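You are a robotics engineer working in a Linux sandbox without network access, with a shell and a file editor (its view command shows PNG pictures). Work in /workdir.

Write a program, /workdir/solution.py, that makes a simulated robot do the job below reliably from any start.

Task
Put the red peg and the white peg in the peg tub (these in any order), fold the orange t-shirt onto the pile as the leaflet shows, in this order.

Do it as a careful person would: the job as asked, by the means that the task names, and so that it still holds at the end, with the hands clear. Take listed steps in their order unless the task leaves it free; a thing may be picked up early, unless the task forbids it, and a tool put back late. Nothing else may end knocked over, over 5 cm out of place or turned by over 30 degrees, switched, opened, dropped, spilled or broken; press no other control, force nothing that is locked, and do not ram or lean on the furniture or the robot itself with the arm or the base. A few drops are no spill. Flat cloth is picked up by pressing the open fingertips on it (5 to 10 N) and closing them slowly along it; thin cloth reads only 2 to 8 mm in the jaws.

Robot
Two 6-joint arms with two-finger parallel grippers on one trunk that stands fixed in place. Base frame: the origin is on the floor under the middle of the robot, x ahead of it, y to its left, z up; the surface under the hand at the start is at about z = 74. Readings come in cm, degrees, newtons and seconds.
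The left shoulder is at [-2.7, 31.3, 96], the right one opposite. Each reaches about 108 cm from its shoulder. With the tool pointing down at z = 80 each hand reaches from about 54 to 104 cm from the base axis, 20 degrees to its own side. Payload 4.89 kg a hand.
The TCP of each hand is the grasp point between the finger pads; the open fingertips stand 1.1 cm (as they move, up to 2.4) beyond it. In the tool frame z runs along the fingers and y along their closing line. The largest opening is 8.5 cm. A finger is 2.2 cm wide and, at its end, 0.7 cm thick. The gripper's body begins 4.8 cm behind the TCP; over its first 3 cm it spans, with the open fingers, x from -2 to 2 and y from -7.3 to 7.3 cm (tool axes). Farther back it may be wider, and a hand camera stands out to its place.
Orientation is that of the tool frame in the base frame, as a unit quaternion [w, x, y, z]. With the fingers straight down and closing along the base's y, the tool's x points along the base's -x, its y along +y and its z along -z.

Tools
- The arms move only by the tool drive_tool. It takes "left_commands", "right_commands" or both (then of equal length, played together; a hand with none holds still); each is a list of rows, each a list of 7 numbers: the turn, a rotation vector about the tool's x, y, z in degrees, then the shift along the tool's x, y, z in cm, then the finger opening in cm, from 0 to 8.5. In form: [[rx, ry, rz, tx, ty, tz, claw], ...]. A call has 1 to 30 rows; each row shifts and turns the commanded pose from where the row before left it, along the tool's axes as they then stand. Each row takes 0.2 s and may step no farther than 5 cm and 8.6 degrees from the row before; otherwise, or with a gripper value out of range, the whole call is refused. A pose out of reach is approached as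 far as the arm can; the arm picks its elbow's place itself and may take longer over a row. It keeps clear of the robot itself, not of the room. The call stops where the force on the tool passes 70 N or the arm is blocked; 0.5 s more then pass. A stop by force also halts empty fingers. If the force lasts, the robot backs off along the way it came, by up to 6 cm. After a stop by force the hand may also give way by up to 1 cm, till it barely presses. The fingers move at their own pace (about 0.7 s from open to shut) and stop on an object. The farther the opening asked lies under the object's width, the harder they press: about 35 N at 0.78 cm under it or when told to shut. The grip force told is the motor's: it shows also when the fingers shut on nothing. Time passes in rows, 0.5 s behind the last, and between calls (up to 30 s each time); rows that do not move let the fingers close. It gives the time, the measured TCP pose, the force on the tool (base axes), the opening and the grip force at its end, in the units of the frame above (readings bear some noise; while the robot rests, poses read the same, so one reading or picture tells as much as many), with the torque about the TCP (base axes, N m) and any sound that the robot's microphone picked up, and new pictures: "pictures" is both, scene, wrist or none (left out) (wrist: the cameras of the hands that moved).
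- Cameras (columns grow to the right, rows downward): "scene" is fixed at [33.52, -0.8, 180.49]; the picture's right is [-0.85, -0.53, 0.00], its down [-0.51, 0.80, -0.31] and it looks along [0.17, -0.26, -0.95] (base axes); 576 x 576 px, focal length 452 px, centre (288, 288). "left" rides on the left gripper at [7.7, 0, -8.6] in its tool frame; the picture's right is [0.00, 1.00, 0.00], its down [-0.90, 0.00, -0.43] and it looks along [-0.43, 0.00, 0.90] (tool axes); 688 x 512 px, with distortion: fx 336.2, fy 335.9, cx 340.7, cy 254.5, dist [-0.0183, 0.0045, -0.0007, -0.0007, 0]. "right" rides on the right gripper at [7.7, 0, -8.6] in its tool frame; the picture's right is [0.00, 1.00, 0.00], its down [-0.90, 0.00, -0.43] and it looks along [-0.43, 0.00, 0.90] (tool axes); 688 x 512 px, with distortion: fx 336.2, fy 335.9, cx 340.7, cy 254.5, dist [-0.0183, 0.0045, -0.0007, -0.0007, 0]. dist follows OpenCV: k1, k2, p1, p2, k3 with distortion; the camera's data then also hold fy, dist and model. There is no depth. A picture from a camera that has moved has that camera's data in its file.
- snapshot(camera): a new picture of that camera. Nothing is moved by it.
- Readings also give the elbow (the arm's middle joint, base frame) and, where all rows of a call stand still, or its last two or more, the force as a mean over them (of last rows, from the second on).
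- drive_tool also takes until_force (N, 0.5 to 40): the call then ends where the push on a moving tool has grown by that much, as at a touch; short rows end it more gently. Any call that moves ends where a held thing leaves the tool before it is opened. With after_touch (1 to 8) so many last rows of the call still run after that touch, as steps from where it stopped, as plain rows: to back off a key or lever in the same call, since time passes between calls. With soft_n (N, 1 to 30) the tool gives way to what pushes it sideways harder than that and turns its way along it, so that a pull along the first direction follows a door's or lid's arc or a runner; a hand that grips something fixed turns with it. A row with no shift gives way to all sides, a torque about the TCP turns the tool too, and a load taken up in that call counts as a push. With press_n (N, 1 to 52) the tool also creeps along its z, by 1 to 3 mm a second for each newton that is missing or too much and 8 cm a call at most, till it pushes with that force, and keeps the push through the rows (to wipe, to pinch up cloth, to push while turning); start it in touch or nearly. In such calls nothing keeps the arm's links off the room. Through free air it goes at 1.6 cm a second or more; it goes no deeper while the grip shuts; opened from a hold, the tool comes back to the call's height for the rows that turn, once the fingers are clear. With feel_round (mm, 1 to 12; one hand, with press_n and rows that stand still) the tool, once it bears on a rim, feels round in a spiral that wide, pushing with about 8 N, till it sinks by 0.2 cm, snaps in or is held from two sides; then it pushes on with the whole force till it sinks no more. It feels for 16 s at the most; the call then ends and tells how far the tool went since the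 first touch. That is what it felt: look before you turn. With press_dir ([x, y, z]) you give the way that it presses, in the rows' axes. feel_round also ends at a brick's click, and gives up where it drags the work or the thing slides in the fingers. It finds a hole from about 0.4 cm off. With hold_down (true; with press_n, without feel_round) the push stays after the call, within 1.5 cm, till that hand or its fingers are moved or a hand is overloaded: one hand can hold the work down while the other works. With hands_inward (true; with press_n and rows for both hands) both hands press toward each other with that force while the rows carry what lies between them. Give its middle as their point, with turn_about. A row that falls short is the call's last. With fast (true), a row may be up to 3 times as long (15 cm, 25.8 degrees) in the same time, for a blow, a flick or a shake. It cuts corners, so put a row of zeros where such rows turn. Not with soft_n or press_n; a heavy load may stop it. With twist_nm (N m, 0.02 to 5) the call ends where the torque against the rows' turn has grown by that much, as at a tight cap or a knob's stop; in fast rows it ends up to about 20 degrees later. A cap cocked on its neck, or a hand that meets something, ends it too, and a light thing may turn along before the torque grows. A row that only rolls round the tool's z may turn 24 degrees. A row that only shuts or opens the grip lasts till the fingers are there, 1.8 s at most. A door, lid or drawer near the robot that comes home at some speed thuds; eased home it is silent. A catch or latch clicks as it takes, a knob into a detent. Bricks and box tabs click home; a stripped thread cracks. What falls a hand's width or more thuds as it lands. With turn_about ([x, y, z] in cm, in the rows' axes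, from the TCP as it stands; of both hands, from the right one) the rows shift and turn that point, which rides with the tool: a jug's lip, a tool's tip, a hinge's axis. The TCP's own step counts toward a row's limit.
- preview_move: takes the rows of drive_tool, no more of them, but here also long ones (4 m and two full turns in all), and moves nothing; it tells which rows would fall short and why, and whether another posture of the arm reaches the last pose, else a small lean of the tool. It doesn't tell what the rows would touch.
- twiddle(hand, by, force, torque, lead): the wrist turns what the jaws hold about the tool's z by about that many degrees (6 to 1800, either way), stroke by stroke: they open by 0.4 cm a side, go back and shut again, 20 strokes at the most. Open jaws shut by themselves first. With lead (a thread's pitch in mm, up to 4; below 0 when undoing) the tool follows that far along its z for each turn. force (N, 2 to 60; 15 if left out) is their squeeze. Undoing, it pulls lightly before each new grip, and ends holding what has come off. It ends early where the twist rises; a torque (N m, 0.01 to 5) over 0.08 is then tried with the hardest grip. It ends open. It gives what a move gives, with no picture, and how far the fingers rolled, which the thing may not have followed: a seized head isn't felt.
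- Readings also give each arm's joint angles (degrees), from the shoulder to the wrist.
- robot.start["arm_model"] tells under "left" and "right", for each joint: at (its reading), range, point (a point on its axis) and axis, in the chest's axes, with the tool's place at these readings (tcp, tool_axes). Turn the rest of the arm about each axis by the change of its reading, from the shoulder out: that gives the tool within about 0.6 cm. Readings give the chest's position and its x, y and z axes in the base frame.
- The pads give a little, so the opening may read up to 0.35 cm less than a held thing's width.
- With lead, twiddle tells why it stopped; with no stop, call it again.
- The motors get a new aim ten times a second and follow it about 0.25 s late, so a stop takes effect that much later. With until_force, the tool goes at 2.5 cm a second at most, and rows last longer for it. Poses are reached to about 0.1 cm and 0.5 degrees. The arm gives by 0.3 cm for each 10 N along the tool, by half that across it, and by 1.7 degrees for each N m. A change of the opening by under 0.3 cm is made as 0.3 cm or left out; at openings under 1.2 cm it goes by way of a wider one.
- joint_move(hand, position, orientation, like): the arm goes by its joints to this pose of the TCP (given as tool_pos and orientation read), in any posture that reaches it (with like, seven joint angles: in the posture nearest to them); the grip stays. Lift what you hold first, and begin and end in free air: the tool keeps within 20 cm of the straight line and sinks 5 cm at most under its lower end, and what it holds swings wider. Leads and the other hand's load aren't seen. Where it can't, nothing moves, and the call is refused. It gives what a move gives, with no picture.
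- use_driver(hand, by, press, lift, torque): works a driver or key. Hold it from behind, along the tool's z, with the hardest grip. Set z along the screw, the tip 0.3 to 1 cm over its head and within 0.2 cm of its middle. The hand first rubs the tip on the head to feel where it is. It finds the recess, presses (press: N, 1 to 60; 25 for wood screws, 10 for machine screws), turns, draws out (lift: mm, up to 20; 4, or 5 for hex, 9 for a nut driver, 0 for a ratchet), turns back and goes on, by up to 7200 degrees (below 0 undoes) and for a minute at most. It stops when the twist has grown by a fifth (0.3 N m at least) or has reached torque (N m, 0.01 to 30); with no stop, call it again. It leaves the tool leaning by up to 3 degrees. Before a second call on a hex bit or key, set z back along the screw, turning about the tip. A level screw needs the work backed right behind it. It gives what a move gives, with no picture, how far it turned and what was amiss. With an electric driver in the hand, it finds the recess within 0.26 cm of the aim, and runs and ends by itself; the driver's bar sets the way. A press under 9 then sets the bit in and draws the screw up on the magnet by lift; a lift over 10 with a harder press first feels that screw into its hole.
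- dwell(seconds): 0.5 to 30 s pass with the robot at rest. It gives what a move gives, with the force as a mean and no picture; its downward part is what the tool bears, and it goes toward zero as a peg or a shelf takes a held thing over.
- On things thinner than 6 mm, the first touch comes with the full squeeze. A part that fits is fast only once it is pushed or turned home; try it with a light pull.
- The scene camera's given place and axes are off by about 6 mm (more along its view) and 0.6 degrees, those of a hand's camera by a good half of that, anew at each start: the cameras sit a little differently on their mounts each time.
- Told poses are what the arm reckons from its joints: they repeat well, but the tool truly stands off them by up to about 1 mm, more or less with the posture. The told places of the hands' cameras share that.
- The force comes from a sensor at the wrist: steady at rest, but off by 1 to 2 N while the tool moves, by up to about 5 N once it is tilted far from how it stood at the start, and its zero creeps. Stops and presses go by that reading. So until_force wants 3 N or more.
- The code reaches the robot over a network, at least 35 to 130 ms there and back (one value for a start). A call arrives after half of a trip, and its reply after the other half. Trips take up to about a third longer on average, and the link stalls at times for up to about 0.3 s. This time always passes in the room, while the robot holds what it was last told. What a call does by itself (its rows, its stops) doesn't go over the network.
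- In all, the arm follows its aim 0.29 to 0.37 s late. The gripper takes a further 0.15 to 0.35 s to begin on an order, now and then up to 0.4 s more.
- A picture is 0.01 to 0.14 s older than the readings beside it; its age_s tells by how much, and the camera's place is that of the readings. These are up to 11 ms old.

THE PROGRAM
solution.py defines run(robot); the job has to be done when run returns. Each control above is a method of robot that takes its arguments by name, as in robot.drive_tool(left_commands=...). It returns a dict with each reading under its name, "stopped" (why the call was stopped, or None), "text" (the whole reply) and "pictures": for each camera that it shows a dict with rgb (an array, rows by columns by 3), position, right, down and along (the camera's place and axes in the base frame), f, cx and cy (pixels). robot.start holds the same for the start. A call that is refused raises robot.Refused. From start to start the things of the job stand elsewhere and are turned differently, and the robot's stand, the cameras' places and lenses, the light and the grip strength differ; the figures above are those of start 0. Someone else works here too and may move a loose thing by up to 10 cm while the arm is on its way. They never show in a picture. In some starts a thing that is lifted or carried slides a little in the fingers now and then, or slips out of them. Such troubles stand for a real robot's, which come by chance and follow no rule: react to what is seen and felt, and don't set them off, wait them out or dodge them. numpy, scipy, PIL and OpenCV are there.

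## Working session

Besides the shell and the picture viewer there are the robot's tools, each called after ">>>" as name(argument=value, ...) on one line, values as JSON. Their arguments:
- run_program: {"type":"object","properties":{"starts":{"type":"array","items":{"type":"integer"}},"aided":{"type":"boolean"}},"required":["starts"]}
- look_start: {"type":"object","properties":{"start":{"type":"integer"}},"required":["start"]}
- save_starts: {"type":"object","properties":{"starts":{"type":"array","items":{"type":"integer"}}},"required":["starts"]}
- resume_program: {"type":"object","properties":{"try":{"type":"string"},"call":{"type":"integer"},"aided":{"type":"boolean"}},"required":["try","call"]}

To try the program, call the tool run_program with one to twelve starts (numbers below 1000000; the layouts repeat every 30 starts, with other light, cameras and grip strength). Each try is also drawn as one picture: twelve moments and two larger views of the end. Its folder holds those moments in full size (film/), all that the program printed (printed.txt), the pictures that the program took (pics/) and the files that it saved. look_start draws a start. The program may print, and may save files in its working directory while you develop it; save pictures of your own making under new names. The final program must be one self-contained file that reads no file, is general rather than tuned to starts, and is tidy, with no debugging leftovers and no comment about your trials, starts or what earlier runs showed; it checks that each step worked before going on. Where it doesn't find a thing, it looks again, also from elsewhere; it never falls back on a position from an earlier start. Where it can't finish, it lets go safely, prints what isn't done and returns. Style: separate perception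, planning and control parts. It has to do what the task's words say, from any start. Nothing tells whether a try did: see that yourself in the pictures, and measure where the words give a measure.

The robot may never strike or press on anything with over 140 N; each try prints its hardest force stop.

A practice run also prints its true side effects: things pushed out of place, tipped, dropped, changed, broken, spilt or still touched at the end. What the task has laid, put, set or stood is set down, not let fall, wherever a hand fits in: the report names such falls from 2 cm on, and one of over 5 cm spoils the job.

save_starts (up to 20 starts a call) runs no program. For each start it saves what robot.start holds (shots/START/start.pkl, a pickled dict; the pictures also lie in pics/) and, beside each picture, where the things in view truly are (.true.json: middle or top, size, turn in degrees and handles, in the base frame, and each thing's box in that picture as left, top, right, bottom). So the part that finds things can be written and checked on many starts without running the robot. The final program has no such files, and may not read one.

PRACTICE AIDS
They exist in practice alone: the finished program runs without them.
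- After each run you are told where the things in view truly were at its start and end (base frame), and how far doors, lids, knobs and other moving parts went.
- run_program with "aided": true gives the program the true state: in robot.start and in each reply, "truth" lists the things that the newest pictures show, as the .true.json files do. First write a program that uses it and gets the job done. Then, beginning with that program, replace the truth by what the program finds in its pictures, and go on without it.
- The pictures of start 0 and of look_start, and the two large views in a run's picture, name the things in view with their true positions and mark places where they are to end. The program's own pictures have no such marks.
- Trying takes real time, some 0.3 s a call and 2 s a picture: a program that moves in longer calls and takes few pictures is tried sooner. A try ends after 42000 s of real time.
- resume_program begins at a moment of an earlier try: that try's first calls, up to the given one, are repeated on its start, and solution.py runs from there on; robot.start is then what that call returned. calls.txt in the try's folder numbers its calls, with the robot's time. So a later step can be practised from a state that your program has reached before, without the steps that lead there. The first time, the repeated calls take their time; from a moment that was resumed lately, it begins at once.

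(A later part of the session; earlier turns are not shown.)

View /tmp/s.png

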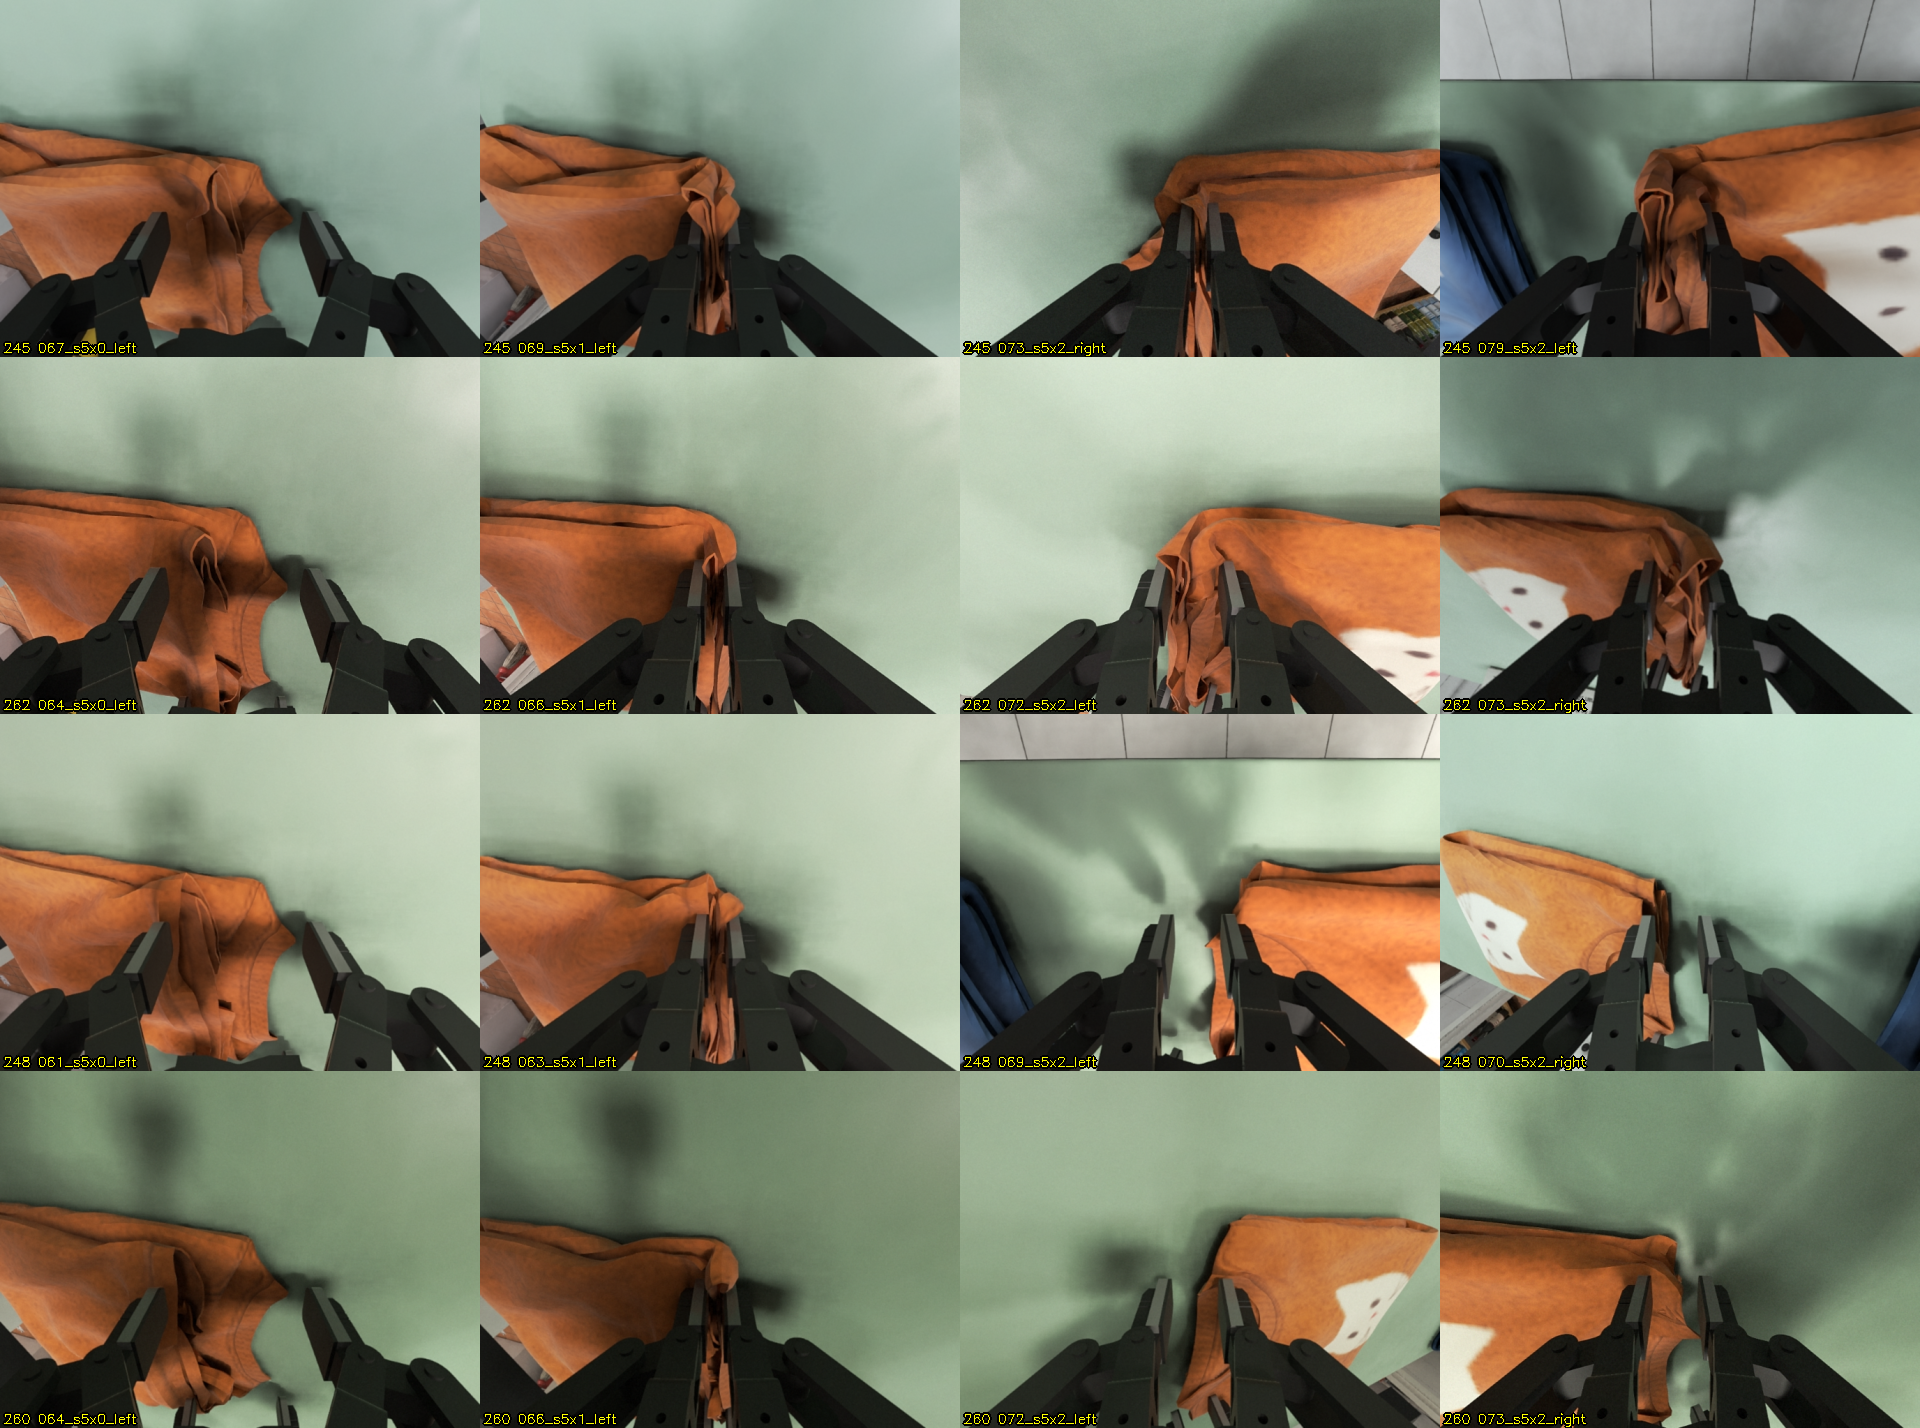

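```bash
cd /workdir; cat src/30_routes.py; cat src/10_geometry.py
```

```text
# ---------------------------------------------------------------- planning: routes for the arms

TRAVEL_HEIGHT = 20.0
# Shut fingers that read less than this hold nothing.
NO_CLOTH = 0.07
PITCHES = np.arange(-52, 53, 4.0)
# Leans, outward from the shoulder and across: a moderate one any way, a strong one only outward.
LEANS = np.array([(i + j / 2, j * 0.866) for i, j in product(range(-7, 8), repeat=2)]) * 11.0
LEANS = LEANS[np.linalg.norm(LEANS, axis=1) < np.where(LEANS[:, 0] > 1.7 * np.abs(LEANS[:, 1]), 73, 51)]

Stage = namedtuple('Stage', 'spots cost centres radii steady')
Choice = namedtuple('Choice', 'cost yaw skew keys')
# Where a thing is to be looked for: a disc round a frame's origin, at some height.
Place = namedtuple('Place', 'frame radius height')


@dataclass
class Key:
    """A place that the fingertips pass, turned by so much since the hold; as the cloth is flipped over
    (from 0 to 1), so is the hold's skew. The planner picks the lean: any ('free'), one about the
    closing line ('level') or the wished one ('fixed'). It keeps the nearer to the wish the keener the key is,
    and changes it the less the steadier the key is."""
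    point: np.ndarray
    height: float
    turn: float = 0.0
    flip: float = 0.0
    wish: np.ndarray = (0.0, 0.0)
    mode: str = 'free'
    steady: float = 1.0
    fast: bool = False
    keen: float = 1.0


@dataclass
class Hold:
    """A place where a hand takes hold, the heading along which it closes, and by how much that may be skewed.
    With a tilt, the finger on the side of that heading stands lower than the other; with a scoop,
    that finger makes all the way as they close. A pinch presses with the force and should read the least width;
    one that sweeps should leave no cloth behind that finger."""
    point: np.ndarray
    height: float
    closing: float
    opening: float
    slack: float = 45.0
    tilt: float = 0.0
    scoop: bool = False
    hover: float = 6.0
    force: float = 7.0
    least: float = NO_CLOTH
    sweeps: bool = False

    def key(self, above, steady):
        return Key(self.point, self.height + above, wish=-self.tilt * towards(self.closing), mode='level', steady=steady,
                   keen=5 if self.sweeps and not above else 1)


@dataclass
class Move:
    """One way to do a step: a hold for each hand, the named legs that follow (name: hand: keys),
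    where it leaves the thing, how much less it is liked than the best way, and the mark that it aims at."""
    holds: dict
    legs: dict
    result: Place
    penalty: float = 0.0
    mark: Frame = None


@dataclass
class Plan:
    """A move with the spots of each hand for each leg, beginning with 'travel' and 'down'."""
    move: Move
    legs: dict
    cost: float


class Router:
    """Finds yaws and leans that keep both arms in reach, a gap apart and clear of the boxes.
    A hand with nothing to do rests so far outward."""

    def __init__(self, arms, boxes, gap, outward):
        self.arms, self.boxes, self.gap, self.outward = arms, boxes, gap, outward

    def options(self, hand, key, yaw):
        """The spots that serve a key, with their costs and spheres."""
        arm, wish, across = self.arms[hand], np.asarray(key.wish, float), towards(yaw + 90)
        leans = {'fixed': wish[None], 'level': PITCHES[:, None] * towards(yaw) + wish @ across * across,
                 'free': LEANS @ Frame(0, arm.bearing(key.point)).axes}[key.mode]
        spots = np.column_stack([np.tile([*key.point, key.height, yaw], (len(leans), 1)), leans])
        cost, centres, radii = arm.posture(spots, FAST_SPAN if key.fast else EASY_SPAN)
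        cost += key.keen * (np.linalg.norm(leans - wish, axis=1) / 30) ** 2
        bulk, reach = centres[:, :-FINGER_SPHERES], radii[:-FINGER_SPHERES]
        hits = bulk[:, :, 2] < reach + 1.0
        for box in self.boxes:
            hits |= np.hypot(box.distance(bulk[:, :, :2]), np.maximum(0, bulk[:, :, 2] - box.height)) < reach + 0.7
        fine = np.isfinite(cost) & ~hits.any(1)
        return Stage(spots[fine], cost[fine], centres[fine], radii, key.steady)

    @staticmethod
    def change(before, after):
        leans = (Frame(0, stage.spots[0, 3]).local(stage.spots[:, 4:]) for stage in (before, after))
        return after.steady * (cdist(*leans) / 20) ** 2

    def alone(self, stages):
        """The least cost of one arm's way if the other arm weren't there."""
        if any(len(stage.spots) == 0 for stage in stages):
            return np.inf
        cost = stages[0].cost
        for before, after in zip(stages, stages[1:]):
            cost = (cost[:, None] + self.change(before, after)).min(0) + after.cost
        return cost.min()

    def crowding(self, left, right):
        """What each pair of the two arms' spots costs by their nearness."""
        (p, p_squared), (q, q_squared) = ((np.float32(c), np.float32((c * c).sum(-1))) for c in
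                                          (left.centres.transpose(1, 0, 2), right.centres.transpose(1, 0, 2)))
        gap = np.full((len(left.spots), len(right.spots)), np.inf, np.float32)
        for centres, squared, radius in zip(p, p_squared, np.float32(left.radii)):
            apart = np.sqrt(np.abs(squared[:, None] + q_squared[:, None] - 2 * centres @ q.transpose(0, 2, 1)))
            gap = np.minimum(gap, (apart - np.float32(right.radii)[:, None, None]).min(0) - radius)
        return np.where(gap < self.gap, np.inf, (np.maximum(0, self.gap + 3 - gap) / 2) ** 2)

    def together(self, left, right, bound):
        """The cheapest ways of both arms through their stages, if under the bound: the cost and each arm's spots."""
        cost, trail = np.zeros((1, 1)), []
        for k in range(1, len(left)):
            by_left = cost.T[None] + self.change(left[k - 1], left[k]).T[:, None]
            by_right = by_left.min(2)[:, None] + self.change(right[k - 1], right[k]).T[None]
            trail.append((by_left.argmin(2), by_right.argmin(2)))
            cost = by_right.min(2) + left[k].cost[:, None] + right[k].cost + self.crowding(left[k], right[k])
            if not cost.min() < bound:
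                return np.inf, None
        i, j = np.unravel_index(cost.argmin(), cost.shape)
        spots = []
        for k in range(len(left) - 1, 0, -1):
            spots.append((left[k].spots[i], right[k].spots[j]))
            from_left, from_right = trail[k - 1]
            j = from_right[i, j]
            i = from_left[i, j]
        return cost.min(), dict(zip(HANDS, np.array(spots[::-1]).transpose(1, 0, 2)))

    def untwist(self, tips, sense):
        """Places that take two hands round each other, from tips till each is on its own side."""
        line = tips[0, :2] - tips[1, :2]
        twist = wrap(heading(line) - self.arms['left'].ahead - 90)
        if abs(twist) > 150 and twist * sense < 0:
            twist += 360 * sense
        count = int(max(0, abs(twist) - 45) / 18 + 0.99)
        middle, height = tips[:, :2].mean(0), np.maximum(tips[:, 2], TRAVEL_HEIGHT)
        places = [np.column_stack([tips[:, :2], height])] if count or (tips[:, 2] < 13).any() else []
        for k in range(1, count + 1):
            half = towards(heading(line) - np.sign(twist) * 18 * k) * max(np.linalg.norm(line) / 2, min(13, 7 + 1.5 * k))
            places.append(np.column_stack([[middle + half, middle - half], height]))
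        return places

    def way(self, start, goal, sense):
        """Places of both hands' fingertips between start and goal."""
        first, last = self.untwist(start, sense), self.untwist(goal, sense)[::-1]
        p, q = ([start] + first)[-1], (last + [goal])[0]
        count = max(2, int(np.linalg.norm(q - p, axis=1).max() / 14) + 1)
        between = [p + (q - p) * k / count for k in range(1, count)]
        for place in between:
            place[:, 2] = np.maximum(place[:, 2], TRAVEL_HEIGHT)
        return np.array(first + between + last)

    def ranked(self, hand, start, way, choices):
        """The five best of one arm's choices, each with its least cost, its own cost and its stages."""
        first = choices[0].keys[0]
        gone = np.cumsum(np.linalg.norm(np.diff([start[:3], *way, [*first.point, first.height]], axis=0), axis=1) + 3)
        found = []
        for cost, yaw, skew, keys in choices:
            work = [self.options(hand, key, yaw + key.turn - 2 * skew * key.flip) for key in keys]
            if np.isfinite(self.alone(work)):
                yaws = start[3] + (yaw - start[3]) * gone / gone[-1]
                stages = [Stage(start[None], np.zeros(1), None, None, 1.0)]
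                stages += [self.options(hand, Key(tip[:2], tip[2], steady=0.5), y) for tip, y in zip(way, yaws)]
                found.append((cost + self.alone(stages + work), cost, stages + work))
        return sorted((entry for entry in found if np.isfinite(entry[0])), key=lambda entry: entry[0])[:5]

    def solve(self, start, choices, names, bound=np.inf):
        """The cost and the spots for each leg; names tells to which leg each of the choices' keys belongs."""
        best = (bound, None)
        here = np.array([start[hand][:3] for hand in HANDS])
        goal = np.array([[*choices[hand][0].keys[0].point, choices[hand][0].keys[0].height] for hand in HANDS])
        for way in {way.tobytes(): way for way in (self.way(here, goal, sense) for sense in (1, -1))}.values():
            ranked = [self.ranked(hand, start[hand], way[:, k], choices[hand]) for k, hand in enumerate(HANDS)]
            for left, right in sorted(product(*ranked), key=lambda pair: pair[0][0] + pair[1][0])[:10]:
                if left[0] + right[0] > best[0] - 1:
                    break
                cost, spots = self.together(left[2], right[2], best[0] - left[1] - right[1])
                if cost + left[1] + right[1] < best[0]:
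                    labels = np.array(['travel'] * len(way) + names)
                    best = (cost + left[1] + right[1],
                            {name: {hand: spots[hand][labels == name] for hand in HANDS} for name in dict.fromkeys(labels)})
        return best

    @staticmethod
    def staying(spot, count=1):
        return [Choice(0.0, spot[3], 0.0, [Key(spot[:2], spot[2], wish=spot[4:], mode='fixed', steady=0.5)] * count)]

    def travel(self, start, goals):
        """The legs that take the empty hands to goals, and a hand without one to rest; None if there are none."""
        choices = {hand: self.staying(goals.get(hand, self.arms[hand].rest(self.outward))) for hand in HANDS}
        return self.solve(start, choices, ['travel'])[1]

    @staticmethod
    def refined(move):
        """The legs with keys put into their long stretches, but for those that go at a set pace."""
        last = {hand: hold.key(0, 1) for hand, hold in move.holds.items()}
        legs = {}
        for name, leg in move.legs.items():
            legs[name] = {hand: [] for hand in leg}
            for keys in zip(*leg.values()):
                length = max(np.hypot(np.linalg.norm(key.point - last[hand].point), key.height - last[hand].height)
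                             + abs(key.turn - last[hand].turn) / 8 for hand, key in zip(leg, keys))
                count = 1 if keys[0].fast or keys[0].steady >= 30 else int(length / 12) + 1
                for hand, key in zip(leg, keys):
                    lines = {field: np.linspace(getattr(last[hand], field), getattr(key, field), count + 1)
                             for field in ('point', 'height', 'turn', 'flip', 'wish')}
                    legs[name][hand] += [replace(key, **{field: line[k] for field, line in lines.items()})
                                         for k in range(1, count + 1)]
                    last[hand] = key
        return legs

    def plan(self, start, move, bound=np.inf):
        """A plan for the move that costs less than the bound, or None."""
        legs = self.refined(move)
        names = ['travel', 'down'] + [name for name, leg in legs.items() for _ in next(iter(leg.values()))]
        choices = {hand: self.staying(arm.rest(self.outward), len(names)) for hand, arm in self.arms.items()}
        for hand, hold in move.holds.items():
            keys = [hold.key(hold.hover, 0.5), hold.key(0, 30)] + [key for leg in legs.values() for key in leg[hand]]
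            bearing, choices[hand] = self.arms[hand].bearing(hold.point), []
            for skew, quarter in product(np.unique(np.linspace(-hold.slack, hold.slack, 7)), (90, -90)):
                roll = wrap(hold.closing + quarter + skew - bearing)
                cost = (5 * skew / max(hold.slack, 30)) ** 2 + (roll / 130) ** 2
                choices[hand].append(Choice(cost, bearing + roll, skew, keys))
        cost, spots = self.solve(start, choices, names, bound - move.penalty)
        if spots is None:
            return None
        for name in spots.keys() - {'travel'}:
            spots[name] = {hand: spots[name][hand] for hand in move.holds}
        return Plan(move, spots, cost + move.penalty)

    def best_plan(self, start, moves):
        """The best plan for any of the moves, or None. A move is skipped once an easy plan for a better one is found."""
        best = None
        for move in sorted(moves, key=lambda move: move.penalty):
            if best is None or best.cost > move.penalty + 8:
                best = self.plan(start, move, best.cost if best else np.inf) or best
        return best

    def viewpoints(self, hands, centre, radius, height):
        """Hands and spots from which the hand's camera sees a disc over its fingers, the steepest first."""
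        for lean, hand in product((-10, 0, 8, 16, 24, 32, 40), hands):
            yaw = self.arms[hand].bearing(centre)
            spot = np.array([0, 0, 0, yaw, *(lean * towards(yaw))])
            tcp, turn = tool_poses(spot)
            slant = np.radians(lean + 10.5)
            away = max(24, radius * (2.5 * np.cos(slant) + np.sin(slant)))
            camera = np.append(centre - away * np.sin(slant) * towards(yaw), height + away * np.cos(slant))
            spot[:3] = camera - turn[0] @ HAND_CAMERA - tcp[0]
            spot[2] = max(spot[2], 14)
            if self.arms[hand].posture(spot)[0][0] < 1:
                yield hand, spot
import re
from collections import namedtuple
from dataclasses import dataclass, replace
from itertools import product

import cv2
import numpy as np
from scipy.ndimage import convolve1d
from scipy.spatial.distance import cdist
from scipy.spatial.transform import Rotation

# Lengths are in cm and angles in degrees. Work is planned in the table's frame:
# a runs inward from its near edge, b to the left, h up from its top.

HANDS = ('left', 'right')
SIDE = {'left': 1, 'right': -1}
TABLE_Z = 74.0
UP = np.array([0., 0., 1.])


class Trouble(Exception):
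    """A step could not be planned or did not work."""


# ---------------------------------------------------------------- geometry

def unit(v):
    v = np.asarray(v, float)
    return v / np.linalg.norm(v, axis=-1, keepdims=True)


def heading(v):
    return float(np.degrees(np.arctan2(v[1], v[0])))


def towards(angle):
    return np.array([np.cos(np.radians(angle)), np.sin(np.radians(angle))])


def wrap(angle, period=360):
    return (angle + period / 2) % period - period / 2


@dataclass
class Frame:
    """A level frame: its origin and the heading of its first axis."""
    origin: np.ndarray
    angle: float

    @property
    def axes(self):
        return np.array([towards(self.angle), towards(self.angle + 90)])

    def local(self, points):
        return (np.asarray(points, float) - self.origin) @ self.axes.T

    def outer(self, points):
        return self.origin + np.asarray(points, float) @ self.axes

    def moved(self, shift):
        return Frame(self.origin + shift, self.angle)

    def direction(self, v):
        """A direction of the robot's base frame in this frame."""
        return np.append(self.axes @ np.asarray(v[:2], float), v[2])

    def place(self, p):
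        """A point of the robot's base frame in this frame, with its height over the table."""
        return np.append(self.local(p[:2]), p[2] - TABLE_Z)


@dataclass
class Box:
    """Something that stands on the table: its middle and heading, half its length and width, its height."""
    frame: Frame
    half: np.ndarray
    height: float

    @property
    def corners(self):
        return self.frame.outer(np.array([[1, 1], [1, -1], [-1, -1], [-1, 1]]) * self.half)

    def distance(self, points):
        return np.linalg.norm(np.maximum(0, np.abs(self.frame.local(points)) - self.half), axis=-1)


# ---------------------------------------------------------------- arm model
# A spot is [a, b, h, yaw, lean_a, lean_b]: where the fingertips are, the heading of the
# tool's -x (its camera is behind) and the way and angle by which the fingers lean.

FINGER_TIP = 2.4
FINGER_HALF_WIDTH = 1.1
HAND_CAMERA = np.array([7.7, 0., -8.6])
UPPER_ARM, FOREARM, WRIST_SIDE, WRIST_LINK, TOOL_LENGTH = 42.5, 39.2, 13.4, 10.0, 24.2
LONGEST, SHORTEST, MOST_ROLL, MOST_RISE = 80.8, 20.0, 163.0, 120.0
EASY_SPAN, FAST_SPAN = 78.0, 73.0
TRUNK_FRONT, TRUNK_TOP = 18.0, 11.0
# Spheres that cover the gripper: centre in tool axes, and radius.
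TOOL_SPHERES = np.array([[0, 0, -26, 4.6], [0, 0, -20, 4.3], [0, 0, -15, 4.3], [0, 0, -10.5, 4.2],
                         [7.3, 0, -10, 2.9], [0, 4.4, -6, 2.2], [0, -4.4, -6, 2.2], [0, 0, -6, 2.2],
                         [0, 0, -2, 2.0], [0, 0, 1, 2.0]])
UPPER_SPHERES, FINGER_SPHERES = 13, 2


def tool_poses(spots):
    """TCP positions and orientations of spots."""
    spots = np.atleast_2d(spots)
    yaw = np.radians(spots[:, 3])
    c, s, o = np.cos(yaw), np.sin(yaw), np.zeros(len(spots))
    down = np.array([[-c, -s, o], [-s, c, o], [o, o, o - 1]]).transpose(2, 0, 1)
    lean = Rotation.from_rotvec(np.stack([spots[:, 5], -spots[:, 4], o], 1), degrees=True)
    turn = lean.as_matrix() @ down
    clear = FINGER_HALF_WIDTH * np.abs(turn[:, 2, :1])
    return spots[:, :3] - FINGER_TIP * turn[:, :, 2] + clear * UP, turn


def spot_of(position, turn, yaw_near):
    """The spot of a TCP pose, with the yaw that is nearest to yaw_near."""
    along = turn[:, 2]
    level = np.hypot(*along[:2])
    lean = along[:2] / max(level, 1e-9) * np.degrees(np.arctan2(level, -along[2]))
    upright = Rotation.from_rotvec([-lean[1], lean[0], 0], degrees=True).as_matrix() @ turn
    yaw = yaw_near + wrap(heading(-upright[:, 0]) - yaw_near)
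    tip = position + FINGER_TIP * along - FINGER_HALF_WIDTH * abs(turn[2, 0]) * UP
    return np.array([*tip, yaw, *lean])


class Arm:
    """Reach and bulk of one arm, in the given frame."""

    def __init__(self, hand, frame):
        self.side = SIDE[hand]
        self.frame = frame
        self.base = frame.place([6.0, 42.0 * self.side, 96.0])
        self.ahead = -frame.angle

    def bearing(self, point):
        return self.ahead + wrap(heading(np.asarray(point[:2]) - self.base[:2]) - self.ahead)

    def distance(self, point):
        return float(np.linalg.norm(np.asarray(point[:2]) - self.base[:2]))

    def rest(self, outward):
        bearing = self.ahead + outward * self.side
        return np.array([*(self.base[:2] + 52 * towards(bearing)), 38, bearing, 0, 0])

    def posture(self, spots, easy=EASY_SPAN):
        """For each spot: how hard it is on the arm (inf if out of reach), and spheres over the arm."""
        spots = np.atleast_2d(spots)
        tcp, turn = tool_poses(spots)
        wrist3 = tcp - TOOL_LENGTH * turn[:, :, 2]
        out = wrist3 - self.base
        radius = np.hypot(out[:, 0], out[:, 1])
        swing = np.arctan2(out[:, 1], out[:, 0]) + self.side * np.arcsin(np.minimum(1, WRIST_SIDE / radius))
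        forward = np.stack([np.cos(swing), np.sin(swing), 0 * swing], 1)
        left = np.cross(UP, forward)
        wrist2 = wrist3 - WRIST_LINK * unit(np.cross(turn[:, :, 2], left))
        wrist1 = wrist2 + self.side * WRIST_SIDE * left
        span = np.linalg.norm(wrist1 - self.base, axis=1)
        rise = np.arctan2(wrist1[:, 2] - self.base[2], ((wrist1 - self.base) * forward).sum(1)) + np.arccos(
            np.clip((UPPER_ARM ** 2 + span ** 2 - FOREARM ** 2) / (2 * UPPER_ARM * span), -1, 1))
        elbow = self.base + UPPER_ARM * (forward * np.cos(rise)[:, None] + UP * np.sin(rise)[:, None])
        link = (wrist3 - wrist2) / WRIST_LINK
        roll = np.degrees(np.arctan2((turn[:, :, 0] * np.cross(turn[:, :, 2], link)).sum(1),
                                     -(turn[:, :, 0] * link).sum(1)))
        wound = spots[:, 3] - self.ahead - wrap(np.degrees(swing) - self.ahead)
        fine = ((span < LONGEST) & (span > SHORTEST) & (radius > 22) & (rise < np.radians(MOST_RISE))
                & (np.abs(roll) < MOST_ROLL) & (np.abs(wound) < 215) & ((np.abs(wound) < 120) | (wound * roll > 0)))
        strain = (np.maximum(0, span - easy) / 1.5) ** 2 + (np.maximum(0, 28 - np.minimum(span, radius)) / 5) ** 2

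        inner = -self.side * 13.8 * left
        links = [(self.base + inner, self.base + 0 * inner, 2, 10.5), (self.base + inner, elbow + inner, 4, 7.5),
                 (elbow, wrist1, 7, 4.4), (wrist1, wrist2, 3, 4.6), (wrist2, (wrist2 + wrist3) / 2, 2, 4.6)]
        centres = [p + (q - p) * t for p, q, count, _ in links for t in np.linspace(0, 1, count)]
        centres += [tcp + turn @ sphere[:3] for sphere in TOOL_SPHERES]
        centres = np.stack(centres, 1)
        radii = np.array([size for _, _, count, size in links for _ in range(count)] + list(TOOL_SPHERES[:, 3]))
        off_trunk = np.hypot(np.maximum(0, self.frame.outer(centres[:, :, :2])[:, :, 0] - TRUNK_FRONT),
                             np.maximum(0, centres[:, :, 2] - TRUNK_TOP))
        fine &= (off_trunk > radii)[:, UPPER_SPHERES:].all(1)
        return np.where(fine, strain, np.inf), centres, radii
```

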